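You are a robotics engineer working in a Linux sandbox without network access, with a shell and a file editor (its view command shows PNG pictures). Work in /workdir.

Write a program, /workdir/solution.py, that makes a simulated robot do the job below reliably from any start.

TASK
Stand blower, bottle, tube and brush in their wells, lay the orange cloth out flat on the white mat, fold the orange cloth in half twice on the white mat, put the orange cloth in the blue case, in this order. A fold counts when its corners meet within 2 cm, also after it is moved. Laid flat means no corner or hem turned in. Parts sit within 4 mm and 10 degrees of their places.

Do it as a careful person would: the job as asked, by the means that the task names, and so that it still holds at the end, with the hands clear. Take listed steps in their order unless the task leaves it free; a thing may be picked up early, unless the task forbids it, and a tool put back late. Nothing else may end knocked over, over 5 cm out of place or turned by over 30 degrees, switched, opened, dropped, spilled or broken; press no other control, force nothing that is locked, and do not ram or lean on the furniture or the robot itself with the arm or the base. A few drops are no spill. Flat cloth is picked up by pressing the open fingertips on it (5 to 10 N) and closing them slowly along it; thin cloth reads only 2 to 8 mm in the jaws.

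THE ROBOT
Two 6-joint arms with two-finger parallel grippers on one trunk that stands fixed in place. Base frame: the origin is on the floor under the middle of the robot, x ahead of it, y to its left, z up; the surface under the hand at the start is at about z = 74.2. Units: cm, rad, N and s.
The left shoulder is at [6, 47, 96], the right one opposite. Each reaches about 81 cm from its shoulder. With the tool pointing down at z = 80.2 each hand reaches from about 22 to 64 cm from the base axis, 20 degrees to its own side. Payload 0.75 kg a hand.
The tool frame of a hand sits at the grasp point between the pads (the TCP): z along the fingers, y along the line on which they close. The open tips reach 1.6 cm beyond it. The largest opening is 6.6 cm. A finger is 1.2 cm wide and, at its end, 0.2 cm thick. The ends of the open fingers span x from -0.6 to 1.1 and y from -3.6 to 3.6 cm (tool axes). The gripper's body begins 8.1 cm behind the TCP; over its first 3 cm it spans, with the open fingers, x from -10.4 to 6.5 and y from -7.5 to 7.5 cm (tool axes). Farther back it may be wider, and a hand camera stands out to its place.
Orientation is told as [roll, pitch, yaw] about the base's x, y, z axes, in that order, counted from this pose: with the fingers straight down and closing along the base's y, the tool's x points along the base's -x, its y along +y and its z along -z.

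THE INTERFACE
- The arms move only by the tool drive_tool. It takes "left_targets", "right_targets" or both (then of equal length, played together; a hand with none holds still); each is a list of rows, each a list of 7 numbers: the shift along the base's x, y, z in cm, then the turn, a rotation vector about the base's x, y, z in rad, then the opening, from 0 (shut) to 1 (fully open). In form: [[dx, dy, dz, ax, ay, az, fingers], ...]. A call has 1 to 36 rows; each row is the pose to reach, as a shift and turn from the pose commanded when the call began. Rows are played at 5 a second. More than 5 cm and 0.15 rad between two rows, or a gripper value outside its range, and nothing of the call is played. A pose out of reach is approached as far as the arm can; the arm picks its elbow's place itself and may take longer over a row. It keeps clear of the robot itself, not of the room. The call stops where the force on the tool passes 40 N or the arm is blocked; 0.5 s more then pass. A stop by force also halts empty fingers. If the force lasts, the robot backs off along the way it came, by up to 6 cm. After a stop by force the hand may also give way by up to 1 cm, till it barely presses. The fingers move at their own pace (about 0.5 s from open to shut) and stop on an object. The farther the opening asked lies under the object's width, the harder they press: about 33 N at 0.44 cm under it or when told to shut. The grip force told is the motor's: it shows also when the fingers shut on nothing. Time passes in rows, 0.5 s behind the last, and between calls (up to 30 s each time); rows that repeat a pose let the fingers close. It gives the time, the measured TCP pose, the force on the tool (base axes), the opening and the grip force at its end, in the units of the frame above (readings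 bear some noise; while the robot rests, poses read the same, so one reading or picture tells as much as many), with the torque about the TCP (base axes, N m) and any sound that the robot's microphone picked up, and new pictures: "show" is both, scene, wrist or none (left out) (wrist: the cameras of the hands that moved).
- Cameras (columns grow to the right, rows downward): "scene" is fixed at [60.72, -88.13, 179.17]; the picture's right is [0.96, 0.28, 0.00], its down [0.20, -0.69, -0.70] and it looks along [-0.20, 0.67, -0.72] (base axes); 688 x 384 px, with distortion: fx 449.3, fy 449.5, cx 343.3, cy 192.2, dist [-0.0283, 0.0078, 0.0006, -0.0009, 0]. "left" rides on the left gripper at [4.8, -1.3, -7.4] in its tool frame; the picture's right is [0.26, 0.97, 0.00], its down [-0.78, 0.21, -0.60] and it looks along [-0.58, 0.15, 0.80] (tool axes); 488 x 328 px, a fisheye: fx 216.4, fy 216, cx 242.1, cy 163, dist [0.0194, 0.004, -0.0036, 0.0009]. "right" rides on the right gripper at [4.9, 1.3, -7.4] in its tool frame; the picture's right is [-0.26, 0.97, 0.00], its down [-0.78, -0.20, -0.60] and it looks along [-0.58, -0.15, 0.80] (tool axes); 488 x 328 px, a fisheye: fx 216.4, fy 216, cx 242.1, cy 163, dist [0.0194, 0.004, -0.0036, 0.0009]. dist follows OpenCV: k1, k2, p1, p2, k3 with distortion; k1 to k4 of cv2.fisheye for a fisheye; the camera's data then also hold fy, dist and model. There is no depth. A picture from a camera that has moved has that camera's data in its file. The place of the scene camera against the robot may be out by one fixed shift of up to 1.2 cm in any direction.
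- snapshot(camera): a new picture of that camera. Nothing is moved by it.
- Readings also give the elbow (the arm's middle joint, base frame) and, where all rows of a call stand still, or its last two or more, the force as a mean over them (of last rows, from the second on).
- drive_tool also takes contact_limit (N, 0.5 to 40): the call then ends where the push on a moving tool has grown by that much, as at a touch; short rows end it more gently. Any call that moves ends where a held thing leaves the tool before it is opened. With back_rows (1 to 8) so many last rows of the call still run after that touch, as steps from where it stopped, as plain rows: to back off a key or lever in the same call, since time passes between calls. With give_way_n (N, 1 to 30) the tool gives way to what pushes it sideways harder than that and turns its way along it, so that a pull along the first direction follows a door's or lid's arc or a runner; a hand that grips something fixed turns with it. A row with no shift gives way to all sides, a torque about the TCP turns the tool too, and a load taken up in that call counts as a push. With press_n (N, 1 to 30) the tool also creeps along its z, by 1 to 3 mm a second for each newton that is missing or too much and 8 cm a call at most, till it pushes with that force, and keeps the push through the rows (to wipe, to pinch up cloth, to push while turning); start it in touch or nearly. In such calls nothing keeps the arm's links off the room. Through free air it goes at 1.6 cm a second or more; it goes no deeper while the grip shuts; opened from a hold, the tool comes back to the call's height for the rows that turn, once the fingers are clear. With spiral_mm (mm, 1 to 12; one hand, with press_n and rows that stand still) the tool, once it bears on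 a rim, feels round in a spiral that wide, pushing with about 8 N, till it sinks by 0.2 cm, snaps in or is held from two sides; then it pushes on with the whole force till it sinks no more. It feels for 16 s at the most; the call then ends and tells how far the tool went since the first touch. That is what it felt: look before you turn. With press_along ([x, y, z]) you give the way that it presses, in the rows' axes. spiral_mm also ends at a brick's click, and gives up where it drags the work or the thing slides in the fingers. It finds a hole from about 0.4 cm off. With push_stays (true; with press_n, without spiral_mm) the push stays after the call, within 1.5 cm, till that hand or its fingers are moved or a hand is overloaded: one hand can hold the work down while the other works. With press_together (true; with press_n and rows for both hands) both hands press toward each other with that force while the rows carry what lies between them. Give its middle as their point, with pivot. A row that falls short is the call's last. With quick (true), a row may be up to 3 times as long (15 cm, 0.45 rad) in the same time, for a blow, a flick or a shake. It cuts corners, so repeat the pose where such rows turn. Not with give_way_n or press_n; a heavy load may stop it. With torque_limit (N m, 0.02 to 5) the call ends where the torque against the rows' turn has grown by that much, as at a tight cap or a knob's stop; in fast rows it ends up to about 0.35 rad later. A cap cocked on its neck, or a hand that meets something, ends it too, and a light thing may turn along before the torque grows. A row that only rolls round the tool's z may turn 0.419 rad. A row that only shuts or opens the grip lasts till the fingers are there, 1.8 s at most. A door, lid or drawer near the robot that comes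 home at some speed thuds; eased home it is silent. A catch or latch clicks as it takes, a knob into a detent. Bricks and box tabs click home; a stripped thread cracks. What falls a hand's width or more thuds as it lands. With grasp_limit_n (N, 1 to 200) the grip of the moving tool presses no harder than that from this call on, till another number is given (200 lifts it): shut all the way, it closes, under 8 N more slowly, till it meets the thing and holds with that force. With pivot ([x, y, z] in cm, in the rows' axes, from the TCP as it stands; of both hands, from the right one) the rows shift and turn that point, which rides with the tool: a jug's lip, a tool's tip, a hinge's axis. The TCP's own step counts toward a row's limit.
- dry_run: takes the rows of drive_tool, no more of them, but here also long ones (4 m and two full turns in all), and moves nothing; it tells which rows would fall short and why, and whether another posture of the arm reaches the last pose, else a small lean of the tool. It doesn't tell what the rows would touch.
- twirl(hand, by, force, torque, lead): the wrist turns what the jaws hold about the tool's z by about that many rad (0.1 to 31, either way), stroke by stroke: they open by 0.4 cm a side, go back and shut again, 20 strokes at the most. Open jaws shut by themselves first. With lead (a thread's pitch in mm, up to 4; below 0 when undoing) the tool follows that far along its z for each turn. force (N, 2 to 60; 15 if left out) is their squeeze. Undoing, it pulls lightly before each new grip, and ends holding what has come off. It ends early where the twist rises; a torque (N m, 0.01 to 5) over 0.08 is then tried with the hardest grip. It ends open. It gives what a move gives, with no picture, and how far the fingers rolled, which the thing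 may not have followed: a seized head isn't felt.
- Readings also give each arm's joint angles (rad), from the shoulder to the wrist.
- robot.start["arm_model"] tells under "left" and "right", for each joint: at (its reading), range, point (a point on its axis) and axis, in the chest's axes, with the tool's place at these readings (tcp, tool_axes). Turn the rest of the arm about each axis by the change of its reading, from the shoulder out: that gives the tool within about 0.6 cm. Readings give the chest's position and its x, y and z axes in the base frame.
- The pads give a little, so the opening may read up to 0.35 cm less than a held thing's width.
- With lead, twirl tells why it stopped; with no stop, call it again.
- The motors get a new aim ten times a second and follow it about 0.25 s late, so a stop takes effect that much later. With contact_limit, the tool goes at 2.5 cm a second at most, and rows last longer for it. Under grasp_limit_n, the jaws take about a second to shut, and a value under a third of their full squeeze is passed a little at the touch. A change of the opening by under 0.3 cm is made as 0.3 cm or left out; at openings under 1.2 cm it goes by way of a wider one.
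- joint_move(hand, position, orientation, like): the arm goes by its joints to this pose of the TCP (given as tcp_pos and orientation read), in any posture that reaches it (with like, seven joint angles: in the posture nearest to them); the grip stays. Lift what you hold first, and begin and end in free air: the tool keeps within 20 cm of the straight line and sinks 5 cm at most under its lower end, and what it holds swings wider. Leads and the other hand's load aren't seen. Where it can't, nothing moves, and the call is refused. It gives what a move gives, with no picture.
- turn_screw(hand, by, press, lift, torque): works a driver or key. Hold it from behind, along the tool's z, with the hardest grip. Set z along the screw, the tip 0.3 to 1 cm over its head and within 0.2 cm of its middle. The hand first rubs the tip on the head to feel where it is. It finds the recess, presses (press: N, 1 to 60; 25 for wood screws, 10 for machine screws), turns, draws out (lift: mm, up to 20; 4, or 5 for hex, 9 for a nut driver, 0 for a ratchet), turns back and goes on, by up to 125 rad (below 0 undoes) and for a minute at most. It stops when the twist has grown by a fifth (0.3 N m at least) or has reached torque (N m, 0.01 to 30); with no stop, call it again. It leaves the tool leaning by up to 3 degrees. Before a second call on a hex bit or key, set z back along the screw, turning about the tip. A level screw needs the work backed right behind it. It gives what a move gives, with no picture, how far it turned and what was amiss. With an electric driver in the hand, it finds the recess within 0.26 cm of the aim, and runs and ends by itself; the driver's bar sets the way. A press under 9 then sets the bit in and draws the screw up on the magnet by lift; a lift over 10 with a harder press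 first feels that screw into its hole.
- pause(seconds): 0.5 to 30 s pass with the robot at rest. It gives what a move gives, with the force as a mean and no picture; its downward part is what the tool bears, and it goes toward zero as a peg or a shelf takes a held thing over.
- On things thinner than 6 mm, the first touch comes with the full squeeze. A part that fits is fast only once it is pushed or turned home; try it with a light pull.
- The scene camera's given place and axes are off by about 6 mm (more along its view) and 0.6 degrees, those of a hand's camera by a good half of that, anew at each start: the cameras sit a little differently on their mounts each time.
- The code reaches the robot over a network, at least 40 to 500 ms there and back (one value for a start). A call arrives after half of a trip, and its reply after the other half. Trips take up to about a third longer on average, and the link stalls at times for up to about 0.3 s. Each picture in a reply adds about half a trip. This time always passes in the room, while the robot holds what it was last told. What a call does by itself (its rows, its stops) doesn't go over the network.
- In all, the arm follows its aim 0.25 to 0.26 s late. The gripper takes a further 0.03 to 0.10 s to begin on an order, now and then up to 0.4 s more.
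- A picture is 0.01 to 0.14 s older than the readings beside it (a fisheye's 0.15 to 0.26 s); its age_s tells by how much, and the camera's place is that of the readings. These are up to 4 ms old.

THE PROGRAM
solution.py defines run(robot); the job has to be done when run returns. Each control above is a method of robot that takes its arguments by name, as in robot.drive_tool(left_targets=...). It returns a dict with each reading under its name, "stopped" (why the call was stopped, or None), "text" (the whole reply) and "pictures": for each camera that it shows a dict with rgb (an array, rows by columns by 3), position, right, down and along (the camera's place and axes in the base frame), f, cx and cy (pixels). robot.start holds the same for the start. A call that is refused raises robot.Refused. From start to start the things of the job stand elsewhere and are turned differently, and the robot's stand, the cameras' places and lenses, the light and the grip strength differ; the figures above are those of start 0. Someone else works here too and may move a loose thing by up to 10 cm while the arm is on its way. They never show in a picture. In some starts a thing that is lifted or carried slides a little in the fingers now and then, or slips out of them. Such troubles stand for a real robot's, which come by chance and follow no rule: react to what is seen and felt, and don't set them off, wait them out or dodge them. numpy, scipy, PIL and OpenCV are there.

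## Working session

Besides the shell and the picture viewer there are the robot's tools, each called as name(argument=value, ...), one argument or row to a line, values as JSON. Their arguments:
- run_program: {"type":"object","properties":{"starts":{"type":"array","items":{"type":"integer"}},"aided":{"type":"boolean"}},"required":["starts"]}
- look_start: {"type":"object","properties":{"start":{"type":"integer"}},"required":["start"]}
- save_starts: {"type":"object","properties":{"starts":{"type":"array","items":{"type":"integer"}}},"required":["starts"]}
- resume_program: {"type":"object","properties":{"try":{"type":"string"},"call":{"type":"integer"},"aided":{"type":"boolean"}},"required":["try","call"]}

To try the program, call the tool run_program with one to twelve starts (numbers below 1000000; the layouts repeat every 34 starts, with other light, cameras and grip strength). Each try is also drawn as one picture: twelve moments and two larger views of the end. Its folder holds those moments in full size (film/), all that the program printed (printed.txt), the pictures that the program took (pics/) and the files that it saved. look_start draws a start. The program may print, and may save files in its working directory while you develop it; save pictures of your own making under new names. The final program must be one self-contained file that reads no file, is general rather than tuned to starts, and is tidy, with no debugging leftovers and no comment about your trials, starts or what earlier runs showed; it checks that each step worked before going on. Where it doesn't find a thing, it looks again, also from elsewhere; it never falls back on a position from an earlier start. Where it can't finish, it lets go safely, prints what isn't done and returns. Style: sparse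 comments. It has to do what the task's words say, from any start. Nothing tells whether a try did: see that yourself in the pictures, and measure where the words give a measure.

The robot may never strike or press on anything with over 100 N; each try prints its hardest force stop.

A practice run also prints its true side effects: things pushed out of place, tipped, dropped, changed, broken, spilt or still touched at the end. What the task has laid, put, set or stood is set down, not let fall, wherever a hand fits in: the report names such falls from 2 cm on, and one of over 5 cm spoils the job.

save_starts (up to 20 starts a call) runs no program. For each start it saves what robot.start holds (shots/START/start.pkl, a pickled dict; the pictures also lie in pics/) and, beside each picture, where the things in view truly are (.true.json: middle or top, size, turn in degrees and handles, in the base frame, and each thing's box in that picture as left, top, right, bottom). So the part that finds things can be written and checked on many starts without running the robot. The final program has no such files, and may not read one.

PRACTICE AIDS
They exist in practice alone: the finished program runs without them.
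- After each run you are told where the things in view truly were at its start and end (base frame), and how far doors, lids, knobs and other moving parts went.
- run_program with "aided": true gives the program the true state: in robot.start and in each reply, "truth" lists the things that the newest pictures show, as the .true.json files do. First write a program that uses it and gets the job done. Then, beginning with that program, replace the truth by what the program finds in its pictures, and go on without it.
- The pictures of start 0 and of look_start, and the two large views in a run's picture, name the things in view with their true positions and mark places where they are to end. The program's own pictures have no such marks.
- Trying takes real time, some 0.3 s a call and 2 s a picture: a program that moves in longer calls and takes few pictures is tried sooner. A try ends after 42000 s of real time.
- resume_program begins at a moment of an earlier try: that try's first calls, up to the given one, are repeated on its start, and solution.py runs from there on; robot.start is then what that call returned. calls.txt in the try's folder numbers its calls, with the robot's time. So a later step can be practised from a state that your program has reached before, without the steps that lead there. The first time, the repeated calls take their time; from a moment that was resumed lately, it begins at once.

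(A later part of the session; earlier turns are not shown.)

```bash
cd /workdir; python3 - <<'E'
s=open('src/a_core.py').read()
s=s.replace('''        self.white = np.ones(3)

    def placed''','''        self.white = np.ones(3)
        self.hidden = None

    def placed''')
s=s.replace('''        return cv2.GaussianBlur(self.rgb.astype(np.float32), (0, 0), blur) / self.white.astype(np.float32)
''','''        rgb = cv2.GaussianBlur(self.rgb.astype(np.float32), (0, 0), blur) / self.white.astype(np.float32)
        if self.hidden is not None:
            rgb[self.hidden] = np.nan
        return rgb
''')
s=s.replace('''        view.white = self.white
        p, R''','''        view.white = self.white
        view.hidden = self.hidden if view.opening > FULL_OPEN - 0.15 else None
        p, R''')
s=s.replace('''        self.mount = None
''','''        self.hidden = None
        self.mount = None
''')
s=s.replace('''        whites = np.vstack([mat.white_in(self.corrected''','''        blobs = ndimage.label(backdrop < 0.4 * np.percentile(backdrop, 90))[0]
        rim = np.r_[blobs[-1], blobs[:, 0], blobs[:, -1]]
        self.hidden = ndimage.binary_dilation(ndimage.binary_fill_holes(np.isin(blobs, rim[rim > 0])), iterations=3)
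        whites = np.vstack([mat.white_in(self.corrected''')
s=s.replace('''    def camera(self, p, R, errors=None):''','''    def reach(self, pose):
        """How far the wrist lies from the shoulder."""
        p, R = pose
        return norm(p + R @ TIP - HAND_LENGTH * R[:, 2] - self.shoulder - self.errors[6:9])

    def reaches(self, *poses):
        """Whether these poses keep the elbow and the wrist bent."""
        return all(self.reach(pose) < EASY_REACH + 0.8 and (q := self.inverse(*pose)) is not None and q[4] > 0.17 for pose in poses)

    def camera(self, p, R, errors=None):''')
s=s.replace('''        reach = norm(tip - HAND_LENGTH''','''        reach = norm(tip - HAND_LENGTH''')
open('src/a_core.py','w').write(s)

s=open('src/c_things.py').read()
a=s.index('    def match(self, views'); b=s.index('class Case:')
s=s[:a]+'''    def match(self, views, foot, axis, freedom, reaches=(7, 3, 1.5)):
        """Fits the outline within the freedom given as rows of (shift, turn); gives the shares found, foot and axis."""
        axes, pivot = axes_about(axis), foot + self.hold * axis

        def pose(x):
            step = x @ freedom
            R = rot(step[3:]) @ axes
            return pivot + step[:3] - self.hold * R[:, 2], R

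        def misses(x):
            p, R = pose(x)
            return [((view.project(p + points @ R.T) - pixels) * normal).sum(1) for view, points, pixels, normal, _ in found]

        x = np.zeros(len(freedom))
        for reach in reaches:
            (p, R), found = pose(x), []
            for view in views:
                points, outward, colours = self.outline((view.p - p) @ R)
                seen, pixels, normal = view.edges(p + points @ R.T, outward @ R.T, colours, reach)
                weight = np.where(colours == WHITE, 0.3, 1.0)
                found.append((view, points[seen], pixels[seen], normal[seen], weight[seen] / weight.sum()))
            x = optimize.least_squares(lambda x: np.concatenate(misses(x) + [0.5 * x]), x, loss="cauchy", f_scale=reach / 4).x
        p, R = pose(x)
        return np.array([part[-1] @ (np.abs(miss) < 1) for part, miss in zip(found, misses(x))]), p, R[:, 2]

    def find(self, views, mat, fallen=False):
        """Looks for the item all over the pictures, with fallen also on its side; keeps its place if it is made out."""
        kinds = [([UP], 0.0, 2 * np.eye(6)[:2]),
                 ([heading(a) for a in np.arange(0, 2 * np.pi, 0.13)], self.width / 2, np.diag([2, 2, 0.2, 0.05, 0.05, 0.3]))]
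        best = (0.0, None)
        for (axes, rise, freedom), view in itertools.product(kinds[:1 + fallen], views):
            guess = self.guess(view, mat, axes)
            if guess:
                shares, *place = self.match(views, at_height(guess[0], mat.ground(guess[0]) + rise), guess[1], freedom)
                if shares.max() > 0.3 and shares.sum() > best[0]:
                    best = shares.sum(), place
        self.share = best[0]  #D
        if best[1]:
            self.foot, self.axis = best[1]
        return bool(best[1])


'''+s[b:]
s=s.replace('''        case = self
        for reach, wells in ((14, False), (6, False), (3, True), (1.5, True)):''','''        case, scale = self, view.f[0] / norm(self.point(self.END, 0, self.FOAM) - view.p)
        for reach, wells in ((round(scale), False), (round(0.5 * scale), False), (3, True), (1.5, True)):''')
s=s.replace("(blue - table, 0.7 * dark - table, 0.5 * table - 0.2 * blue)","(blue - table, 0.7 * dark - table, 0.5 * table - 0.4 * blue)")
open('src/c_things.py','w').write(s)
s=open('src/a_core.py').read().replace("import copy\n","import copy\nimport itertools\n"); open('src/a_core.py','w').write(s)
s=open('src/d_cloth.py').read()
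s='\n'.join(l+'  #D' if l.strip().startswith('log(') else l for l in s.split('\n')); open('src/f_cloth.py','w').write(s)
import os; os.remove('src/d_cloth.py')
E
cat > src/d_items.py <<'E'


# ---------------------------------------------------------------- handling the items

PAD = np.array([0.26, 0.0, 0.6])
HAND_CORNERS = np.array([*itertools.product((-10.4, 6.5), (-7.5, 7.5), (-8.1, -20)), (7.5, 0, -6.5)])


class Lost(Trouble):
    """A thing is no longer where it was seen or held."""


def hand_gap(pose, opening, balls):
    """How near the hand comes to balls given as rows of (x, y, z, radius)."""
    x, y, z = ((balls[:, :3] - pose[0]) @ pose[1]).T
    back, out = TIP[2] - z, np.abs(y) - opening / 2
    finger = np.max([np.abs(x - 0.26) - 0.5 - 0.3 * np.clip(back, 0, 6), -out, 0.9 * (out - 0.3 - 0.45 * np.maximum(back, 0)), -back], 0)
    body = np.max([x - 6.5, -10.4 - x, np.abs(y) - 7.5, z + 8.1], 0)
    camera = norm(np.c_[x - 5.2, y / 1.5, z + 8.5]) - 3
    return np.min(np.min([finger, body, camera], 0) - balls[:, 3], initial=9.0)


class ItemHands(Cell):
    """Finds the items, brings them over to the right hand by way of the mat and stands them in their wells."""

    def __init__(self, robot):
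        super().__init__(robot)
        self.items, self.packed = kit(), []
        self.case = None
        self.heap = np.zeros((0, 4))
        self.held = None

    # -- looking

    def take_turn(self, arm):
        other = self.left if arm is self.right else self.right
        if norm(other.pose[0] - self.home(other)[0]) > 3:
            self.park(other)

    def rise(self, arm, z=89.0):
        p, R = arm.pose
        if p[2] < z - 0.5:
            self.go(arm, (at_height(p, z), R))

    def look_at(self, arm, target, height=27.0, swing=0.0):
        """A picture with the target well clear of the fingers."""
        yaw = bearing(target - arm.shoulder) + swing
        for back in np.arange(0.25, 1.6, 0.1):
            R = attitude(yaw, max(np.arctan(back) - 0.42, -0.15))
            pose = at_height(target - back * height * heading(yaw), TABLE_Z + height) - R @ arm.mount[0], R
            if arm.reaches(pose) and self.room(pose) > 1:
                self.take_turn(arm)
                self.rise(arm)
                self.go(arm, pose, grip=1.0, step=3.5, rest=2)
                return self.look(arm)
        return None

    def lookouts(self, last=None):
        """Pictures of the place where a thing was last, then of the whole table."""
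        places = [] if last is None else [(last, 27, 0.5), (last, 27, -0.5)]
        places += [(self.mat.point(x, y), 36, swing) for x, y, swing in (
            (12, 34, 0), (8, 24, 0.6), (12, 44, -0.6), (-10, 40, 0), (0, 0, 0), (0, -30, 0), (15, -15, 0.5), (-12, -48, 0))]
        for target, height, swing in places:
            view = self.look_at(min(self.arms, key=lambda arm: norm(target - arm.shoulder) + 14 * arm.side), target, height, swing)
            if view:
                yield view

    def note_heap(self, view):
        grid = Grid(self.mat.point(0, 30), (24, 30), 1.0)
        cloth = ndimage.binary_opening(likeness(grid.draw(view, view.colours(), TABLE_Z + 2))[..., ORANGE] > 0.5, np.ones((4, 4)))
        if cloth.sum() > 60:
            xy = grid.xy[::2, ::2][cloth[::2, ::2]]
            self.heap = np.c_[at_height(xy, TABLE_Z + 2), np.ones(len(xy))]

    def locate(self, item, fallen=False):
        """Finds the item, and on the way the others that stand about."""
        views = []
        for view in self.lookouts(item.foot):
            views = views[-1:] + [view]
            self.note_heap(view)
            found = [other for other in self.items if other not in self.packed
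                     and other.find(views, self.mat, (fallen and other is item) or not other.upright)]
            log("locate", item.name, [(o.name, o.foot, o.axis[2].round(1), round(o.share, 2)) for o in found])  #D
            if item in found and len(views) == 2:
                return
        if fallen:
            raise Trouble(f"the {item.name} is nowhere to be seen")
        self.locate(item, True)

    def see_case(self, view):
        """Keeps the case's place if the picture shows it well enough."""
        free = [item.name for item in self.items if item not in self.packed] or list(Case.WELLS)
        for guess in (lambda: self.case, lambda: Case.guess(view, self.mat)):
            case = guess()
            if case:
                share, case = case.matched(view, free)
                log("  case", case.place, round(share, 2))  #D
                if share > 0.6:
                    self.case = case
                    return True
        return False

    def locate_case(self):
        rough = self.case or Case.guess(self.scene(), self.mat)
        target = rough.point(Case.END - 3, 0, 0) if rough else self.mat.point(5, -30)
        for height, swing in ((24, 0), (34, 0.6), (34, -0.6)):
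            view = self.look_at(self.right, target, height, swing)
            if view and self.see_case(view):
                return
        raise Trouble("the case's wells are not to be seen")

    # -- planning

    def room(self, pose):
        """How far the hand's body keeps from the table and the walls."""
        corners = pose[0] + HAND_CORNERS @ pose[1].T
        x, y = self.mat.local(corners).T
        return min(FAR_WALL - x.max(), SIDE_WALL - y.max(), corners[:, 2].min() - Case.RIM + 1.5)

    def obstacles(self, but=None):
        return np.vstack([self.heap] + [item.spheres() for item in self.items if item is not but and item.foot is not None])

    @staticmethod
    def grasp_pose(item, foot, yaw, tilt):
        R = attitude(yaw, tilt)
        return foot + item.hold * UP - R @ PAD, R

    @staticmethod
    def stand_off(item, pose):
        p, R = pose
        return p + (item.top - item.hold + 3) * UP - 7 * at_height(R[:, 2], 0), R

    def approach(self, arm, item, foot, tilts, opening):
        """The clearest (yaw, tilt) at which the hand can hold the item standing at foot, or None."""
        balls, radial, options = self.obstacles(item), bearing(foot - arm.shoulder), []
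        for swing, tilt in itertools.product(np.linspace(-1.5, 1.5, 13), tilts):
            pose = self.grasp_pose(item, foot, radial + swing, tilt)
            if arm.reach(pose) < EASY_REACH + 0.8:
                above = self.stand_off(item, pose)
                gap = min(min(hand_gap((pose[0] + s * (above[0] - pose[0]), pose[1]), opening, balls) for s in (0, 0.3, 0.6, 1)),
                          self.room(pose) - 1)
                if gap > 0.1:
                    cost = 2 * abs(tilt) + 0.2 * abs(swing) + 1.5 * max(0, 1.8 - gap) + 0.2 * max(0, arm.reach(pose) - 55)
                    options.append((cost, radial + swing, tilt, pose, above))
        for _, yaw, tilt, pose, above in sorted(options, key=lambda option: option[0]):
            if arm.reaches(pose, above):
                return yaw, tilt
        return None

    def handover(self, item, tilt):
        """A free place on the mat, with the left hand's yaw there, from which the right hand can take the item."""
        places = [self.mat.point(x, y) for x in np.arange(-16.5, 12, 1.5) for y in np.arange(-15, 10, 1.5)]
        balls = self.obstacles(item)

        def cost(foot):
            left = self.left.reach(self.grasp_pose(item, foot, bearing(foot - self.left.shoulder), tilt))
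            crowding = max(0, 13 - np.min(norm((balls[:, :3] - foot)[:, :2]), initial=13)) + max(0, 7 - self.case.gap(foot))
            return max(left, norm((foot - self.right.shoulder)[:2]) + 1) + 0.3 * abs(left - 53) + 2 * crowding

        for foot in sorted(places, key=cost)[:25]:
            way = self.approach(self.left, item, foot, [tilt], self.opening_for(item))
            if way:
                return foot, way[0]
        raise Trouble(f"there is no room to hand over the {item.name}")

    def way_to_well(self, item):
        """How the right hand takes the item so that it can also stand it in its well, or None."""
        for tilt in np.arange(0, 0.75, 0.1):
            way = self.approach(self.right, item, item.foot, [tilt], self.opening_for(item))
            if way and self.approach(self.right, item, self.case.well(item), [tilt], item.width + 0.9):
                return way
        return None

    @staticmethod
    def opening_for(item):
        return min(FULL_OPEN, item.width + 2.2)

    # -- holding

    def close_on(self, arm, item):
        width = 2 * item.radius(item.hold)
        self.fingers({arm: min(1.0, (width + 0.5) / FULL_OPEN)})
        self.fingers({arm: 0.0}, rows=1, grasp_limit_n=item.squeeze)
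        self.fingers({arm: 0.0}, rows=1)
        p, R = arm.pose
        foot, axis = (item.foot - p) @ R, item.axis @ R
        self.held = foot * [1, 0, 1], unit(axis * [1, 0, 1])
        log("  closed", arm.opening, self.reading[arm.name + "_grasp_force"], foot, axis)  #D

    def inspect(self, arm, item):
        """Measures how the item lies in the fingers; gives the picture."""
        view = self.look(arm)
        p, R = view.tool
        foot, axis = p + R @ self.held[0], R @ self.held[1]
        zero = np.zeros(3)
        freedom = np.array([np.r_[0.8 * axis, zero], np.r_[0.15 * np.cross(axis, R[:, 1]), zero], np.r_[0.04 * R[:, 1], zero],
                            np.r_[zero, 0.08 * R[:, 1]]])
        shares, foot, axis = item.match([view], foot, axis, freedom, (16, 8, 3, 1.5))
        log("  held", view.opening, shares, (foot - p) @ R - self.held[0], axis @ R - self.held[1], tr(self, item, foot))  #D
        if view.opening < item.radius(item.hold):
            item.foot = at_height(foot, TABLE_Z)
            raise Lost(f"the {item.name} is not in the hand")
        if shares[0] > 0.15:
            self.held = (foot - p) @ R, axis @ R
        return view

    def pick(self, arm, item, yaw, tilt):
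        self.take_turn(arm)
        self.rise(arm)
        above = self.stand_off(item, self.grasp_pose(item, item.foot, yaw, tilt))
        self.go(arm, (at_height(above[0], max(above[0][2], 89)), above[1]), above, grip=1.0, step=3, rest=2)
        view, expected = self.look(arm), item.foot
        if not item.find([view], self.mat) or norm(item.foot - expected) > 1.0:
            raise Lost(f"the {item.name} is not where it was")
        log("  before", item.foot - expected, round(item.share, 2), tr(self, item, item.foot))  #D
        pose, opening = self.grasp_pose(item, item.foot, yaw, tilt), self.opening_for(item)
        self.fingers({arm: opening / FULL_OPEN}, rows=1)
        if self.go(arm, (pose[0] + 2.5 * UP, pose[1]), pose, step=1.5, contact_limit=14):
            raise Lost(f"something is in the way to the {item.name}")
        shares, foot, _ = item.match([self.look(arm)], item.foot, UP, 0.3 * np.eye(6)[:2])
        log("  around", foot - item.foot, shares, tr(self, item, foot), arm.pose[0] - pose[0])  #D
        if shares[0] < 0.15:
            raise Lost(f"the {item.name} is not between the fingers")
        item.foot = foot
        self.settle({arm: self.grasp_pose(item, foot, yaw, tilt)}, 0.08, 3)
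        self.close_on(arm, item)

    def holding_pose(self, foot, yaw):
        """The pose at which the held item stands upright with its foot there."""
        in_hand, axis = self.held
        R = attitude(yaw, np.arctan2(-axis[0], -axis[2]))
        return foot - R @ in_hand, R

    def carry(self, arm, item, foot, yaw, lowest):
        """Takes the item to above foot, no higher than what stands in the way needs."""
        start, balls = arm.pose, self.obstacles(item)
        goal, level = self.holding_pose(foot, yaw), (start[0] + start[1] @ self.held[0])[2]
        turn = rotvec(goal[1] @ start[1].T)
        for z in np.arange(lowest, TABLE_Z + 15, 1.5):
            ends = start[0] + (z - level) * UP, goal[0] + (z - foot[2]) * UP
            poses = [(ends[0] + s * (ends[1] - ends[0]), rot(s * turn) @ start[1]) for s in np.linspace(0.08, 0.92, 22)]
            feet = np.array([p + R @ self.held[0] for p, R in poses])
            beside = norm(feet[:, None, :2] - balls[:, :2]) - item.width / 2
            if (np.min(np.maximum(beside, z - balls[:, 2]) - balls[:, 3], initial=9) > 1.5
                    and min(hand_gap(pose, arm.opening, balls) for pose in poses) > 1.2):
                break
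        log("  carry at", z, foot, yaw)  #D
        self.go(arm, (ends[0], start[1]), step=1.5)
        self.inspect(arm, item)
        self.go(arm, (ends[1], goal[1]), step=2, rest=2)

    def let_go(self, arm, item, opening):
        self.fingers({arm: min(1.0, (arm.opening + 0.7) / FULL_OPEN)}, rows=1)
        self.fingers({arm: min(1.0, opening / FULL_OPEN)}, rows=1, grasp_limit_n=200)
        self.held, (p, R) = None, arm.pose
        self.go(arm, (p + 2.5 * UP, R), self.stand_off(item, (p, R)), step=1.5)

    def set_down(self, arm, item, foot, yaw):
        self.inspect(arm, item)
        self.go(arm, self.holding_pose(foot + 0.8 * UP, yaw), step=1.5, rest=2)
        self.inspect(arm, item)
        self.go(arm, self.holding_pose(foot - 0.15 * UP, yaw), step=0.4, contact_limit=8)
        p, R = arm.pose
        log("  set", p + R @ self.held[0] - foot, arm.force, tr(self, item, foot))  #D
        item.foot, item.axis = foot, UP
        self.let_go(arm, item, self.opening_for(item))

    def insert(self, item):
        arm = self.right
        tilt = np.arctan2(-self.held[1][0], -self.held[1][2])
        for attempt in range(7):
            well = self.case.well(item)
            way = self.approach(arm, item, well, [tilt], item.width + 0.9)
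            if not way:
                raise Trouble(f"the {item.name}'s well is out of reach")
            yaw, rim = way[0], at_height(well, Case.FOAM)
            if norm((arm.pose[0] - self.holding_pose(rim, yaw)[0])[:2]) > 2:
                self.carry(arm, item, rim + heading(yaw), yaw, Case.RIM + 3)
            else:
                self.go(arm, self.holding_pose(rim + 3.4 * UP + heading(yaw), yaw), step=1.5, rest=2)
            if not self.see_case(self.inspect(arm, item)):
                self.go(arm, (arm.pose[0] + 10 * UP, arm.pose[1]), rest=2)
                self.see_case(self.inspect(arm, item))
                continue
            if norm(self.case.well(item) - well) > 1.0:
                continue
            well = self.case.well(item)
            rim = at_height(well, Case.FOAM)
            self.go(arm, self.holding_pose(rim + 1.6 * UP, yaw), self.holding_pose(rim + 0.6 * UP, yaw), step=0.8, rest=2)
            self.inspect(arm, item)
            self.settle({arm: self.holding_pose(rim + 0.4 * UP, yaw)}, 0.05, 4)
            p, R = arm.pose
            log("  over", p + R @ self.held[0] - rim, tr(self, item, p + R @ self.held[0]), arm.force)  #D
            stopped = self.go(arm, self.holding_pose(rim - 0.8 * UP, yaw), step=0.3, contact_limit=7)
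            p, R = arm.pose
            log("  in", stopped, p + R @ self.held[0] - rim, arm.force)  #D
            self.inspect(arm, item)
            if (p + R @ self.held[0])[2] < Case.FOAM - 0.35:
                stopped = self.go(arm, self.holding_pose(well - 0.1 * UP, yaw), step=0.5, contact_limit=10)
                p, R = arm.pose
                log("  home", stopped, p + R @ self.held[0] - well, arm.force)  #D
                item.foot, item.axis = well, UP
                return self.let_go(arm, item, item.width + 0.9)
        raise Trouble(f"the {item.name} does not go into its well")

    def in_well(self, item, view):
        well = self.case.well(item)
        shares, foot, axis = item.match([view], well, UP, np.diag([0.3, 0.3, 0.5, 0.03, 0.03, 0.01]))
        log("  in well", shares, foot - well, axis, tr(self, item, well))  #D
        return shares[0] > 0.2 and norm((foot - well)[:2]) < 0.6 and foot[2] < Case.FLOOR + 0.8

    def pack(self, item):
        fallen = False
        for _ in range(10):
            try:
                self.locate(item, fallen)
                if not item.upright:
                    raise Trouble("fallen")
                way = self.way_to_well(item)
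                log(item.name, "way", way, self.reading["t"])  #D
                if not way:
                    way = self.approach(self.left, item, item.foot, np.arange(0, 1.05, 0.1), self.opening_for(item))
                    foot, yaw = self.handover(item, way[1])
                    log(item.name, "left", way, foot, yaw)  #D
                    self.pick(self.left, item, *way)
                    self.carry(self.left, item, foot, yaw, MAT_Z + 2)
                    self.set_down(self.left, item, foot, yaw)
                    way = self.way_to_well(item)
                    log(item.name, "way", way, self.reading["t"])  #D
                self.pick(self.right, item, *way)
                self.insert(item)
                self.fingers({self.right: 1.0}, rows=1)
                if self.in_well(item, self.look(self.right)):
                    return self.packed.append(item)
            except Lost as lost:
                log("LOST", lost)  #D
                self.held, fallen = None, True
                self.fingers({arm: max(arm.grip, 0.5) for arm in self.arms}, grasp_limit_n=200)
        raise Trouble(f"the {item.name} is not in its well")
E
sed -i 's/class ClothHands(Cell)/class ClothHands(ItemHands)/' src/f_cloth.py
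cat >> dev.py <<'E'
def tr(c,item,foot):
    t=truth(c,item.name)
    if not t or not hasattr(c,'off'): return ''
    return f"T{(np.array(t['centre'])+c.off-foot-UP*item.top/2)} {t['tilt']}"
import traceback
def record(cls,robot,body):
    c=cls(robot) if isinstance(cls,type) else cls; c0=Rig.look; shots=[]
    def look(self,arm):
        v=c0(self,arm); v.truth=self.reading.get('truth'); v.t=self.reading['t']; shots.append(v); return v
    Rig.look=look
    call0=Rig.call; n=[0]
    def call(self,tool,**k):
        r=call0(self,tool,**k); n[0]+=1
        m=truth(self,'mat')
        if m and self.mat is not None and hasattr(self,'calibrated') and not hasattr(self,'off'): self.off=self.mat.centre-m['top']
        if r.get('stopped') and 'contact_limit' not in k: log('STOP',n[0],r['stopped'])
        return r
    Rig.call=call; Rig.ncalls=n
    try: body(c)
    except Exception as ex:
        log('FAILED',c.reading['t'],traceback.format_exc()[-600:]); print('FAILED',repr(ex))
    dump(shots,'shots')
E
cat > e13.py <<'E'
def run(robot):
    def body(c):
        c.calibrate(); c.calibrated=1; c.locate_case()
        for it in c.items:
            c.pack(it); log('PACKED',it.name,c.reading['t'],c.ncalls)
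        c.park(*c.arms); checkpoint(c,'packed'); log('calls',c.ncalls)
    record(ItemHands,robot,body)
E
sed -i 's/cat src\/\[a-z\]_\*.py > solution.py/cat src\/[a-z]_*.py | grep -v "#D$" > solution.py/' build.sh; cat build.sh; ./build.sh e13.py
cat > t.py <<'E'
exec(open('lib.py').read())
import json
c=restore(ItemHands,None,'runs/025_start0/cal')
def log(*a): pass
for s in range(34):
    T={}
    for f in glob.glob(f'/workdir/shots/{s}/pics/*.true.json'):
        for t in json.load(open(f))['things']: T[t['name']+('T' if 'top' in t else '')]=t
    c.items=kit(); c.packed=[]; c.heap=np.zeros((0,4)); c.mat=Mat(T['white matT']['top'][:2],0); c.case=Case(*(c.mat.point(-6.5,-33.5)[:2]),0)
    try:
        for it in c.items: it.foot=at_height(next(t for k,t in T.items() if it.name in k)['centre'],74)
    except StopIteration: print(s,'missing'); continue
    out=f'{s:2}'
    for it in c.items:
        way=c.approach(c.left,it,it.foot,np.arange(0,1.05,.1),c.opening_for(it))
        if not way: out+=f' | {it.name} BLOCKED'; it.foot=c.case.well(it); continue
        pose=c.grasp_pose(it,it.foot,*way); gap=hand_gap(pose,c.opening_for(it),c.obstacles(it)); sw=way[0]-bearing(it.foot-c.left.shoulder)
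        try: it.foot,yaw=c.handover(it,way[1]); w=c.way_to_well(it)
        except Trouble: w=None
        out+=f' | {sw:5.2f} {way[1]:.1f} g{gap:.1f} {c.mat.local(it.foot)} {w and round(w[1],1)}'
        it.foot=c.case.well(it)
    print(out)
E
time python3 t.py
```

```text
#!/bin/bash
# usage: build.sh [experiment.py]
cd /workdir
if [ -n "$1" ]; then cat src/[a-y]_*.py dev.py "$1" > solution.py; else cat src/[a-z]_*.py | grep -v "#D$" > solution.py; fi
cat src/[a-y]_*.py dev.py > lib.py
python3 -c "import ast;ast.parse(open('solution.py').read())"
 0 |  0.00 0.4 g5.0 [-16.5 -10.5] 0.0 |  0.00 0.0 g4.8 [-16.5  -6. ] 0.0 |  0.00 0.0 g4.5 [-16.5  -6. ] 0.0 |  0.25 0.5 g9.0 [-16.5 -12. ] 0.0
 1 |  0.00 0.0 g2.7 [-16.5  -1.5] 0.0 |  0.50 0.5 g3.1 [-16.5  -7.5] 0.0 | -1.25 0.0 g4.5 [-16.5  -1.5] 0.0 |  0.00 0.0 g9.0 [-16.5  -1.5] 0.0
 2 |  0.00 0.0 g1.8 [-16.5  -1.5] 0.0 |  0.50 0.0 g2.5 [-16.5  -1.5] 0.0 |  0.00 0.4 g8.6 [-16.5  -6. ] 0.0 |  0.00 0.0 g9.0 [-16.5  -1.5] 0.0
 3 |  0.25 0.3 g0.1 [-16.5 -10.5] 0.0 |  0.75 0.0 g2.5 [-16.5  -6. ] 0.0 | -0.25 0.0 g9.0 [-16.5  -6. ] 0.0 |  0.00 0.0 g9.0 [-16.5  -6. ] 0.0
 4 | -0.50 0.0 g1.8 [-16.5  -7.5] 0.0 |  0.25 0.0 g2.1 [-16.5  -6. ] 0.0 |  0.00 0.0 g2.7 [-16.5  -6. ] 0.0 |  0.00 0.0 g9.0 [-16.5  -6. ] 0.0
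 5 |  0.00 0.0 g3.0 [-16.5  -1.5] 0.0 |  0.25 0.5 g1.5 [-16.5  -7.5] 0.0 |  0.00 0.0 g3.3 [-16.5  -1.5] 0.0 |  0.00 0.0 g9.0 [-16.5  -1.5] 0.0
 6 | -0.25 0.2 g2.2 [-16.5  -4.5] 0.0 |  0.00 0.0 g4.5 [-16.5  -1.5] 0.0 | -0.25 0.3 g1.2 [-16.5  -4.5] 0.0 |  0.00 0.0 g9.0 [-16.5  -1.5] 0.0
 7 | -0.50 0.3 g2.0 [-16.5  -6. ] 0.0 | -1.00 0.0 g2.5 [-16.5  -1.5] 0.0 |  0.00 0.0 g4.5 [-16.5  -1.5] 0.0 |  0.00 0.4 g9.0 [-16.5  -6. ] 0.0
 8 |  0.00 0.5 g4.0 [-16.5  -7.5] 0.0 |  0.00 0.2 g9.0 [-16.5  -4.5] 0.0 |  0.25 0.0 g2.1 [-16.5  -1.5] 0.0 |  0.00 0.0 g9.0 [-16.5  -1.5] 0.0
 9 | blower BLOCKED | -0.25 0.3 g1.8 [-16.5  -4.5] 0.1 |  0.00 0.0 g4.5 [-16.5  -1.5] 0.0 |  0.00 0.2 g9.0 [-16.5  -4.5] 0.0
10 | -1.00 0.0 g2.3 [-16.5  -1.5] 0.0 | -1.00 0.0 g3.1 [-16.5  -1.5] 0.0 |  0.00 0.0 g9.0 [-16.5  -1.5] 0.0 |  0.00 0.0 g9.0 [-16.5  -1.5] 0.0
11 |  0.00 0.0 g1.8 [-16.5  -6. ] 0.0 |  0.50 0.0 g2.6 [-16.5  -6. ] 0.0 |  0.50 0.7 g9.0 [-16.5 -13.5] 0.0 |  0.00 0.0 g9.0 [-16.5  -6. ] 0.0
12 |  0.00 0.0 g1.8 [-16.5  -1.5] 0.0 |  0.50 0.8 g2.7 [-16.5  -9. ] 0.0 |  0.00 0.0 g9.0 [-16.5  -1.5] 0.0 |  0.00 0.0 g9.0 [-16.5  -1.5] 0.0
13 |  0.00 0.0 g1.9 [-16.5  -1.5] 0.0 |  0.00 0.2 g4.4 [-16.5  -4.5] 0.0 |  0.00 0.2 g8.2 [-16.5  -4.5] 0.0 |  0.00 0.8 g9.0 [-16.5 -10.5] 0.0
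14 |  0.00 0.0 g9.0 [-16.5  -1.5] 0.0 |  0.00 0.0 g7.5 [-16.5  -1.5] 0.0 |  0.00 0.0 g4.5 [-16.5  -1.5] 0.0 |  0.00 0.1 g9.0 [-16.5  -3. ] 0.0
15 |  0.00 0.0 g1.8 [-16.5  -1.5] 0.0 | -1.00 0.3 g2.3 [-16.5  -4.5] 0.0 |  0.00 0.0 g4.5 [-16.5  -1.5] 0.0 |  0.00 0.3 g9.0 [-16.5  -4.5] 0.0
16 | -0.50 0.5 g2.1 [-16.5  -7.5] 0.0 |  0.00 0.0 g4.5 [-16.5  -1.5] 0.0 |  0.00 0.0 g4.5 [-16.5  -1.5] 0.0 |  0.00 0.3 g9.0 [-16.5  -4.5] 0.0
17 |  0.00 0.0 g2.1 [-16.5  -1.5] 0.0 |  0.50 0.6 g7.4 [-16.5  -7.5] 0.0 |  0.00 0.0 g9.0 [-16.5  -1.5] 0.0 |  0.00 0.0 g9.0 [-16.5  -1.5] 0.0
18 |  0.00 0.0 g0.8 [-16.5 -12. ] 0.0 |  0.00 0.0 g4.8 [-16.5 -12. ] 0.0 |  0.00 0.0 g4.5 [-16.5 -12. ] 0.0 |  0.00 0.0 g9.0 [-16.5 -12. ] 0.0
19 |  0.00 0.0 g2.5 [-16.5  -7.5] 0.0 |  0.00 0.0 g4.5 [-16.5  -6. ] 0.0 |  0.00 0.0 g7.5 [-16.5  -6. ] 0.0 |  0.25 0.2 g9.0 [-16.5  -9. ] 0.0
20 |  0.00 0.0 g2.4 [-16.5  -1.5] 0.0 |  0.00 0.0 g4.5 [-16.5  -1.5] 0.0 |  0.00 0.0 g5.7 [-16.5  -1.5] 0.0 |  0.00 0.4 g9.0 [-16.5  -6. ] 0.0
21 |  0.25 0.1 g6.4 [-16.5  -7.5] 0.0 |  0.00 0.0 g5.7 [-16.5  -6. ] 0.0 |  0.00 0.6 g9.0 [-16.5 -13.5] 0.0 |  0.00 0.0 g9.0 [-16.5  -6. ] 0.0
22 |  0.00 0.0 g3.0 [-16.5  -1.5] 0.0 |  0.00 0.0 g2.2 [-16.5  -1.5] 0.0 |  0.00 0.3 g8.1 [-16.5  -4.5] 0.0 |  0.00 0.0 g9.0 [-16.5  -1.5] 0.0
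23 | -0.25 0.3 g1.9 [-16.5  -6. ] 0.0 |  0.00 0.0 g4.4 [-16.5  -1.5] 0.0 |  0.00 0.0 g8.9 [-16.5  -1.5] 0.0 |  0.00 0.4 g9.0 [-16.5  -6. ] 0.0
24 |  0.00 0.0 g3.2 [-16.5  -1.5] 0.0 |  0.00 0.0 g4.8 [-16.5  -1.5] 0.0 |  0.25 0.6 g8.1 [-16.5  -7.5] 0.0 |  0.00 0.0 g9.0 [-16.5  -1.5] 0.0
25 |  0.00 0.0 g2.1 [-16.5  -7.5] 0.0 |  0.00 0.0 g4.5 [-16.5  -6. ] 0.0 |  0.25 0.6 g4.9 [-16.5 -13.5] 0.0 |  0.00 0.0 g9.0 [-16.5  -6. ] 0.0
26 |  0.00 0.2 g1.0 [-16.5  -4.5] 0.0 |  0.00 0.0 g3.2 [-16.5  -1.5] 0.0 |  0.00 0.0 g9.0 [-16.5  -1.5] 0.0 |  0.00 0.0 g9.0 [-16.5  -1.5] 0.0
27 |  0.00 0.0 g2.6 [-16.5  -1.5] 0.0 |  0.00 0.0 g1.8 [-16.5  -1.5] 0.0 |  0.00 0.0 g2.6 [-16.5  -1.5] 0.0 |  0.00 0.1 g9.0 [-16.5  -3. ] 0.0
28 | -0.75 0.6 g1.0 [-16.5  -9. ] 0.0 |  0.00 0.1 g2.7 [-16.5  -3. ] 0.0 |  0.00 0.0 g4.5 [-16.5  -1.5] 0.0 |  0.00 0.4 g9.0 [-16.5  -6. ] 0.0
29 |  0.00 0.1 g3.0 [-16.5  -3. ] 0.0 |  0.25 0.3 g0.5 [-16.5  -4.5] 0.0 |  0.00 0.0 g4.5 [-16.5  -1.5] 0.0 |  0.00 0.0 g9.0 [-16.5  -1.5] 0.0
30 |  0.00 0.0 g3.8 [-16.5  -7.5] 0.0 |  0.00 0.0 g1.9 [-16.5  -6. ] 0.0 |  0.00 0.0 g4.5 [-16.5  -6. ] 0.0 |  0.25 0.3 g9.0 [-16.5 -10.5] 0.0
31 |  0.00 0.0 g3.0 [-16.5  -1.5] 0.0 |  1.50 0.5 g9.0 [-16.5  -7.5] 0.0 |  0.00 0.1 g5.8 [-16.5  -3. ] 0.0 |  0.00 0.8 g9.0 [-16.5 -10.5] 0.0
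32 |  0.00 0.0 g1.8 [-16.5  -7.5] 0.0 |  0.00 0.6 g7.0 [-16.5 -13.5] 0.0 |  0.25 0.8 g7.5 [-16.5 -15. ] 0.0 |  0.00 0.0 g9.0 [-16.5  -6. ] 0.0
33 |  0.00 0.0 g1.8 [-16.5  -1.5] 0.0 |  0.00 0.5 g3.7 [-16.5  -7.5] 0.0 |  0.00 0.0 g9.0 [-16.5  -1.5] 0.0 |  0.00 0.2 g9.0 [-16.5  -4.5] 0.0
real	0m9.319s
user	0m9.329s
sys	0m0.116s
```

```bash
cd /workdir; python3 - <<'E'
s=open('src/d_items.py').read()
a=s.index('    def handover('); b=s.index('    def way_to_well')
s=s[:a]+'''    def free_place(self, item, tilt, aside):
        """A place on the mat, with the left hand's yaw there: out of the way, or where the right hand can take the item."""
        places = [self.mat.point(x, y) for x in np.arange(-16.5, 12, 1.5) for y in np.arange(-16.5, 17, 1.5)]
        balls = self.obstacles(item)

        def cost(foot):
            left = self.left.reach(self.grasp_pose(item, foot, bearing(foot - self.left.shoulder), tilt))
            right = 0 if aside else norm((foot - self.right.shoulder)[:2])
            crowding = max(0, 15 - np.min(norm((balls[:, :3] - foot)[:, :2]), initial=15)) + max(0, 8 - self.case.gap(foot))
            return max(0, left - 55) + max(0, right - 53) + crowding + 0.2 * norm(foot - self.mat.point(-6, 14 if aside else -4))

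        for foot in sorted(places, key=cost)[:40]:
            way = self.approach(self.left, item, foot, [tilt], self.opening_for(item))
            if way:
                return foot, way[0]
        raise Trouble(f"there is no room on the mat for the {item.name}")

'''+s[b:]
s=s.replace("if gap > 0.1:","if gap > 0.7:")
a=s.index('                    way = self.approach(self.left, item, item.foot, np.arange'); b=s.index('                    way = self.way_to_well(item)\n                    log')
s=s[:a]+'''                    self.fetch(item)
'''+s[b:]
s=s.replace('''    def pack(self, item):''','''    def fetch(self, item):
        """The left hand brings the item to the mat; what hems it in is set aside first."""
        for _ in self.items:
            others = [other for other in self.items if other not in self.packed and other.foot is not None and other.upright]
            for thing in sorted(others, key=lambda other: norm(other.foot - item.foot)):
                way = self.approach(self.left, thing, thing.foot, np.arange(0, 1.05, 0.1), self.opening_for(thing))
                if way:
                    foot, yaw = self.free_place(thing, way[1], thing is not item)
                    log(thing.name, "left", way, foot, yaw)  #D
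                    self.pick(self.left, thing, *way)
                    self.carry(self.left, thing, foot, yaw, MAT_Z + 2)
                    self.set_down(self.left, thing, foot, yaw)
                    if thing is item:
                        return
                    break
        raise Trouble(f"the {item.name} is out of reach")

    def pack(self, item):''')
open('src/d_items.py','w').write(s)
E
./build.sh e13.py
```

```text
(no output)
```

run_program(
  starts=[9,13,3],
  aided=true,
)

```text
start 9: the program ran to its end; ended at 455 s after 211 calls; force stops 0; side effects: none; picture: runs/026_start9/film.png
truly, at the start (base frame, cm): black air blower middle [73.4, 34.9, 79.4], turned -119.0 degrees; white spray bottle middle [65.8, 33.4, 79.1], turned -158.0 degrees; yellow swab tube middle [54.4, 34.3, 78.2], turned 53.0 degrees; red keyboard brush middle [60.9, 26.7, 78.6], turned -108.0 degrees; orange cloth middle [39.5, 37.3, 75.9], its own corners [[36.7, 34.4, 74.1], [45.0, 31.1, 74.1], [37.3, 32.0, 74.7], [36.1, 50.3, 74.2]], 21% lying open; white mat top [53.5, 1.0, 74.2], turned -90.0 degrees; blue case top [47.0, -32.5, 74.4], turned -90.0 degrees
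truly, at the end (base frame, cm): black air blower middle [61.3, -24.5, 79.8], turned 161.0 degrees; white spray bottle middle [47.5, 14.6, 79.3], turned -169.0 degrees; yellow swab tube middle [54.4, 34.3, 78.2], turned 53.0 degrees; red keyboard brush middle [60.9, 26.7, 78.6], turned -108.0 degrees; orange cloth middle [39.5, 37.3, 75.9], its own corners [[36.7, 34.4, 74.1], [45.0, 31.1, 74.1], [37.3, 32.0, 74.7], [36.1, 50.3, 74.2]], 21% lying open; white mat top [53.5, 1.0, 74.2], turned -90.0 degrees; blue case top [46.9, -32.5, 74.4], turned -90.0 degrees; blue case middle [50.2, -32.5, 75.5], turned -90.0 degrees
FAILED Trouble('the bottle is not in its well')

start 13: the program ran to its end; ended at 491 s after 304 calls; force stops 0; side effects: none; picture: runs/026_start13/film.png
truly, at the start (base frame, cm): black air blower middle [54.8, 41.6, 79.4], turned -17.0 degrees; white spray bottle middle [64.8, 50.7, 79.1], turned -159.0 degrees; yellow swab tube middle [63.3, 37.9, 78.2], turned -23.0 degrees; red keyboard brush middle [70.7, 20.0, 78.6], turned -93.0 degrees; orange cloth middle [35.5, 33.6, 76.4], its own corners [[31.5, 32.4, 74.1], [39.5, 26.9, 74.1], [30.8, 36.2, 74.3], [38.2, 47.8, 74.1]], 23% lying open; white mat top [48.5, 1.0, 74.2], turned -90.0 degrees; blue case top [42.0, -32.5, 74.4], turned -90.0 degrees; blue case middle [45.2, -32.5, 75.5], turned -90.0 degrees
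truly, at the end (base frame, cm): black air blower middle [56.5, -24.4, 79.8], turned -108.0 degrees; white spray bottle middle [34.9, -3.5, 79.3], turned 137.0 degrees; yellow swab tube middle [63.3, 37.9, 78.2], turned -23.0 degrees; red keyboard brush middle [70.7, 20.0, 78.6], turned -93.0 degrees; orange cloth middle [35.5, 33.6, 76.4], its own corners [[31.5, 32.4, 74.1], [39.5, 26.9, 74.1], [30.8, 36.2, 74.3], [38.2, 47.8, 74.1]], 23% lying open; white mat top [48.5, 1.0, 74.2], turned -90.0 degrees; blue case top [42.0, -32.5, 74.4], turned -90.0 degrees; blue case middle [45.2, -32.5, 75.5], turned -90.0 degrees
FAILED Trouble('the bottle is not in its well')

start 3: the program ran to its end; ended at 266 s after 170 calls; force stops 0; side effects: none; picture: runs/026_start3/film.png
truly, at the start (base frame, cm): black air blower middle [65.7, 27.0, 79.4], turned -166.0 degrees; white spray bottle middle [56.9, 35.1, 79.1], turned 154.0 degrees; yellow swab tube middle [44.6, 55.5, 78.2], turned 93.0 degrees; red keyboard brush middle [54.5, 29.1, 78.6], turned -87.0 degrees; orange cloth middle [31.4, 35.8, 75.7], its own corners [[27.6, 35.3, 74.1], [34.2, 29.2, 74.1], [34.2, 30.2, 76.7], [34.9, 48.3, 74.2]], 24% lying open; white mat top [43.5, 6.0, 74.2], turned -90.0 degrees; blue case top [37.0, -27.5, 74.4], turned -90.0 degrees; blue case middle [40.2, -27.5, 75.5], turned -90.0 degrees
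truly, at the end (base frame, cm): black air blower middle [51.3, -19.4, 79.8], turned 78.0 degrees; white spray bottle middle [31.7, -1.6, 79.3], turned 105.0 degrees; yellow swab tube middle [44.6, 55.5, 78.2], turned 93.0 degrees; red keyboard brush middle [37.2, 15.0, 78.8], turned -170.0 degrees; orange cloth middle [31.4, 35.8, 75.7], its own corners [[27.6, 35.3, 74.1], [34.2, 29.2, 74.1], [34.2, 30.2, 76.7], [34.9, 48.3, 74.2]], 24% lying open; white mat top [43.5, 6.0, 74.2], turned -90.0 degrees; blue case top [36.9, -27.5, 74.4], turned -90.0 degrees; blue case middle [40.2, -27.5, 75.5], turned -90.0 degrees; silver upright middle [33.5, -75.0, 77.0], turned -90.0 degrees; silver upright middle [33.5, -81.0, 77.0], turned -90.0 degrees
FAILED Trouble('the bottle is nowhere to be seen')
```

```bash
cd /workdir; head -52 runs/026_start13/log.txt | cut -c1-210; echo; grep -A1 -E "over|  in |home|in well|LOST" runs/026_start9/log.txt | head -24 | cut -c1-200;  grep -E "over|  in |home|in well|LOST" runs/026_start3/log.txt | head -20 | cut -c1-200
```

```text
  case [ 42.06 -32.47   0.  ] 1.0
locate blower [('blower', array([54.94, 41.77, 74.  ]), np.float64(1.0), np.float64(0.99)), ('tube', array([63.44, 38.1 , 74.  ]), np.float64(1.0), np.float64(0.76))]
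locate blower [('blower', array([54.92, 41.75, 74.  ]), np.float64(1.0), np.float64(1.27)), ('tube', array([63.46, 38.08, 74.  ]), np.float64(1.0), np.float64(1.63)), ('brush', array([70.87, 20.04, 74.  ]), np.
blower way None 54.2
blower left (np.float64(-0.10684730994087753), np.float64(0.0)) [32.06 -1.81 74.2 ] -1.0804892023964254
  before [-0.08 -0.02  0.  ] 0.92 T[0.01 0.05 0.  ] 0
  around [-0.11  0.01  0.  ] [0.56] T[0.12 0.05 0.  ] 0 [-0.04  0.07 -0.05]
  closed 3.37 9.0 [0.19 0.03 4.19] [-0. -0. -1.]
  carry at 76.2 [32.06 -1.81 74.2 ] -1.0804892023964254
  held 3.36 [0.35] [-0.32  0.19  0.67] [-0.04 -0.    0.  ] T[-0.29 -0.17  0.7 ] 1
  held 3.36 [0.31] [-0.17  0.    0.06] [ 0.02  0.   -0.  ] T[-0.53  0.33  0.79] 1
  held 3.36 [0.34] [ 0.21 -0.01 -0.05] [-0.03  0.    0.  ] T[-0.4   0.17  0.77] 1
  set [ 0.05  0.06 -0.16] [ 4.  -6.8 -1.6] T[-0.5  0.5  0.5] 3
blower way (np.float64(1.0474249689990978), np.float64(0.0)) 86.9
  before [-0.37  0.33  0.  ] 0.98 T[-0.03 -0.03 -0.  ] 0
  around [-0.1  -0.14  0.  ] [0.56] T[ 0.07  0.11 -0.  ] 0 [0.24 0.08 0.15]
  closed 3.32 7.8 [0.24 0.02 4.24] [-0.  0. -1.]
  carry at 80.0 [ 57.57 -24.01  76.63] 0.4193211412161997
  held 3.32 [0.41] [-0.5  -0.09  0.82] [-0.07  0.    0.  ] T[-0.36 -0.18  0.88] 1
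  held 3.32 [0.39] [ 0.19  0.01 -0.05] [-0.02  0.    0.  ] T[-0.2   0.1   0.81] 1
  case [ 42.09 -32.41   0.  ] 1.0
  held 3.32 [0.33] [ 0.07 -0.01 -0.07] [-0.01  0.    0.  ] T[-0.57  0.05  0.7 ] 4
  over [0.13 0.13 0.62] T[-0.65 -0.12  0.75] 6 [-4.1 -2.2 -0.6]
  in None [-0.17 -0.13 -0.76] [-1.3 -0.8  0.5]
  held 3.32 [0.36] [-0.25 -0.02  0.14] [ 0.02  0.   -0.  ] T[-0.89 -0.19  0.84] 6
  home None [ 0.33  0.07 -0.05] [-5.  -2.6  0.6]
  in well [0.39] [-0.03  0.05  0.4 ] [-0.02  0.    1.  ] T[-0.11  0.12 -0.  ] 0
PACKED blower 129.6 [86]
locate bottle [('tube', array([63.44, 38.1 , 74.  ]), np.float64(1.0), np.float64(0.76))]
locate bottle [('tube', array([63.47, 38.1 , 74.  ]), np.float64(1.0), np.float64(1.63)), ('brush', array([70.9 , 20.12, 74.  ]), np.float64(1.0), np.float64(0.81))]
locate bottle [('bottle', array([64.91, 50.93, 74.  ]), np.float64(1.0), np.float64(0.4)), ('tube', array([63.43, 38.09, 74.  ]), np.float64(1.0), np.float64(1.6)), ('brush', array([70.8 , 20.13, 74.  ]), np.fl
bottle way None 140.6
bottle left (np.float64(0.06669837999670333), np.float64(0.2)) [35.06 -3.31 74.2 ] -1.0470889725275345
  before [-0.1   0.01  0.  ] 0.68 T[ 0.05 -0.06 -0.  ] 0
  around [ 0.02 -0.    0.  ] [0.66] T[ 0.03 -0.06 -0.  ] 0 [-0.08 -0.12  0.05]
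  closed 3.26 15.3 [1.05 0.04 5.69] [-0.19 -0.   -0.98]
  carry at 76.2 [35.06 -3.31 74.2 ] -1.0470889725275345
  held 3.26 [0.58] [0.02 0.03 0.11] [-0.01  0.    0.  ] T[ 0.   -0.05  0.16] 0
  held 3.26 [0.18] [-0.15 -0.08 -0.16] [ 0.03 -0.   -0.01] T[-0.02  0.14 -0.04] 1
  held 3.26 [0.2] [0.18 0.06 0.08] [-0.03 -0.    0.01] T[-0.01 -0.17  0.06] 1
  set [ 0.01 -0.1  -0.05] [-0.5  2.1  3.9] T[-0.1  0.  -0. ] 0
bottle way (np.float64(0.983579906595006), np.float64(0.0)) 173.4
LOST the bottle is not where it was
locate bottle [('tube', array([63.58, 38.26, 74.  ]), np.float64(1.0), np.float64(0.88))]
locate bottle [('tube', array([63.58, 38.26, 74.  ]), np.float64(1.0), np.float64(0.88)), ('brush', array([70.71, 20.08, 74.  ]), np.float64(1.0), np.float64(0.81))]
locate bottle [('tube', array([63.41, 38.11, 74.  ]), np.float64(1.0), np.float64(0.76)), ('brush', array([71.75, 20.76, 74.  ]), np.float64(1.0), np.float64(0.66))]
locate bottle [('tube', array([63.46, 38.1 , 74.  ]), np.float64(1.0), np.float64(1.64)), ('brush', array([70.84, 20.15, 74.  ]), np.float64(1.0), np.float64(0.82))]
locate bottle [('tube', array([63.41, 38.06, 74.  ]), np.float64(1.0), np.float64(1.54)), ('brush', array([70.78, 20.14, 74.  ]), np.float64(1.0), np.float64(1.45))]
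locate bottle [('tube', array([63.43, 38.01, 74.  ]), np.float64(1.0), np.float64(1.45)), ('brush', array([70.82, 20.07, 74.  ]), np.float64(1.0), np.float64(1.41))]
locate bottle [('tube', array([63.4 , 38.03, 74.  ]), np.float64(1.0), np.float64(1.73)), ('brush', array([70.82, 20.1 , 74.  ]), np.float64(1.0), np.float64(1.57))]
locate bottle [('bottle', array([34.99, -3.37, 74.2 ]), np.float64(1.0), np.float64(0.35)), ('tube', array([63.41, 38.16, 74.  ]), np.float64(1.0), np.float64(0.88)), ('brush', array([70.77, 20.06, 74.  ]), np.
bottle way (np.float64(0.9839982504903458), np.float64(0.0)) 212.5

LOST the blower is not where it was
locate blower [('blower', array([39.7 , -6.64, 74.2 ]), np.float64(1.0), np.float64(0.85)), ('bottle', array([46.7 , 15.11, 74.2 ]), np.float64(1.0), np.float64(0.55)), ('tube', array([53.59, 34.7 , 7
--
  over [ 0.07 -0.12  0.44] T[-0.66 -0.05  0.43] 14 [ 2.5 -0.4 -1.1]
  in None [ 0.14  0.26 -0.21] [-0.3  0.8  1.8]
  held 3.28 [0.17] [-0.76 -0.07  0.36] [ 0.07 -0.   -0.03] T[-1.52 -0.4   0.45] 14
--
  over [0.08 0.25 0.54] T[-0.97 -0.22  0.63] 6 [ 5.8  2.4 -1.6]
  in None [-0.09 -0.13 -0.4 ] [0.3 0.5 0.3]
  held 3.28 [0.23] [ 0.18 -0.01 -0.1 ] [-0.08 -0.    0.03] T[-0.85 -0.05  0.62] 6
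  home None [ 0.28 -0.19  0.16] [2.2 0.7 1.7]
  in well [0.51] [-0.18  0.09  0.25] [-0.04 -0.01  1.  ] T[-0.29  0.03 -0.  ] 0
PACKED blower 222.1 [122]
--
LOST the bottle is not where it was
locate bottle [('bottle', array([46.73, 15.06, 74.2 ]), np.float64(1.0), np.float64(0.59)), ('tube', array([53.66, 34.77, 74.  ]), np.float64(1.0), np.float64(0.86)), ('brush', array([60.17, 27.18, 74
--
LOST the bottle is not where it was
locate bottle [('bottle', array([46.72, 15.06, 74.2 ]), np.float64(1.0), np.float64(0.6)), ('tube', array([53.66, 34.71, 74.  ]), np.float64(1.0), np.float64(0.86)), ('brush', array([60.23, 27.32, 74.
--
LOST the bottle is not where it was
locate bottle [('bottle', array([46.72, 15.05, 74.2 ]), np.float64(1.0), np.float64(0.59)), ('tube', array([53.64, 34.77, 74.  ]), np.float64(1.0), np.float64(0.87)), ('brush', array([60.19, 27.25, 74
--
LOST the bottle is not where it was
LOST the blower is not where it was
  over [0.09 0.17 0.7 ] T[-0.81 -0.16  0.57] 2 [-1.9 -0.1 -0.8]
  in None [ 0.08  0.06 -0.53] [-1.4 -0.2  0.3]
  home None [ 0.14 -0.05  0.02] [ 1.1 -0.7  2.5]
  in well [0.4] [0.1  0.18 0.74] [-0.08 -0.02  1.  ] T[-0.32  0.11 -0.  ] 0
LOST the bottle is not where it was
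```

```bash
cd /workdir; cat >> dev.py <<'E'
def overlay(v,it,f,axis=UP,h=None,size=380):
    R=axes_about(axis); P,O,C=it.outline((v.p-f)@R); P=f+P@R.T; ok,px,n=v.edges(P,O@R.T,C,3); uv=v.project(P)
    m=(uv.max(0)+uv.min(0))/2; h=h or max(25,np.ptp(uv,axis=0).max()*.6); S=size/2/h
    im=cv2.warpAffine(v.rgb,np.array([[S,0,-S*(m[0]-h)],[0,S,-S*(m[1]-h)]],float),(size,size),flags=cv2.INTER_CUBIC)
    for u,o,p in zip(uv,ok,px):
        cv2.circle(im,tuple(map(int,(u-m+h)*S)),1,(0,0,255) if o else (255,0,0),-1)
        if o: cv2.circle(im,tuple(map(int,(p-m+h)*S)),1,(255,255,0),-1)
    return im
E
./build.sh e13.py; cat > t.py <<'E'
exec(open('lib.py').read())
S=load('runs/026_start13/shots'); off=np.r_[.06,.19,0]; K=kit(); ims=[]
for i,v in enumerate(S):
    if 55<v.t<180: print(i,v.t,v.opening,end='; ')
def ov(i,k):
    v=S[i]; t=next(x for x in v.truth if K[k].name in x['name']); return overlay(v,K[k],np.array(t['centre'])+off-UP*K[k].top/2)
ims=[ov(i,k) for i,k in ((18,0),(19,0),(24,0),(26,0),(31,1),(34,1),(36,1),(37,1))]
sheet(ims,'v/a.png',4)
E
python3 t.py 2>&1 | grep -v Warn
```

```text
15 58.3 6.59; 16 64.4 6.59; 17 73.0 3.36; 18 79.3 3.36; 19 80.7 3.36; 20 94.0 6.59; 21 100.0 6.59; 22 108.0 3.32; 23 112.8 3.32; 24 115.1 3.32; 25 121.2 3.32; 26 129.6 6.59; 27 134.9 6.57; 28 137.1 6.57; 29 140.6 6.57; 30 144.5 6.57; 31 150.0 5.66; 32 157.9 3.26; 33 165.3 3.26; 34 166.9 3.26; 
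```

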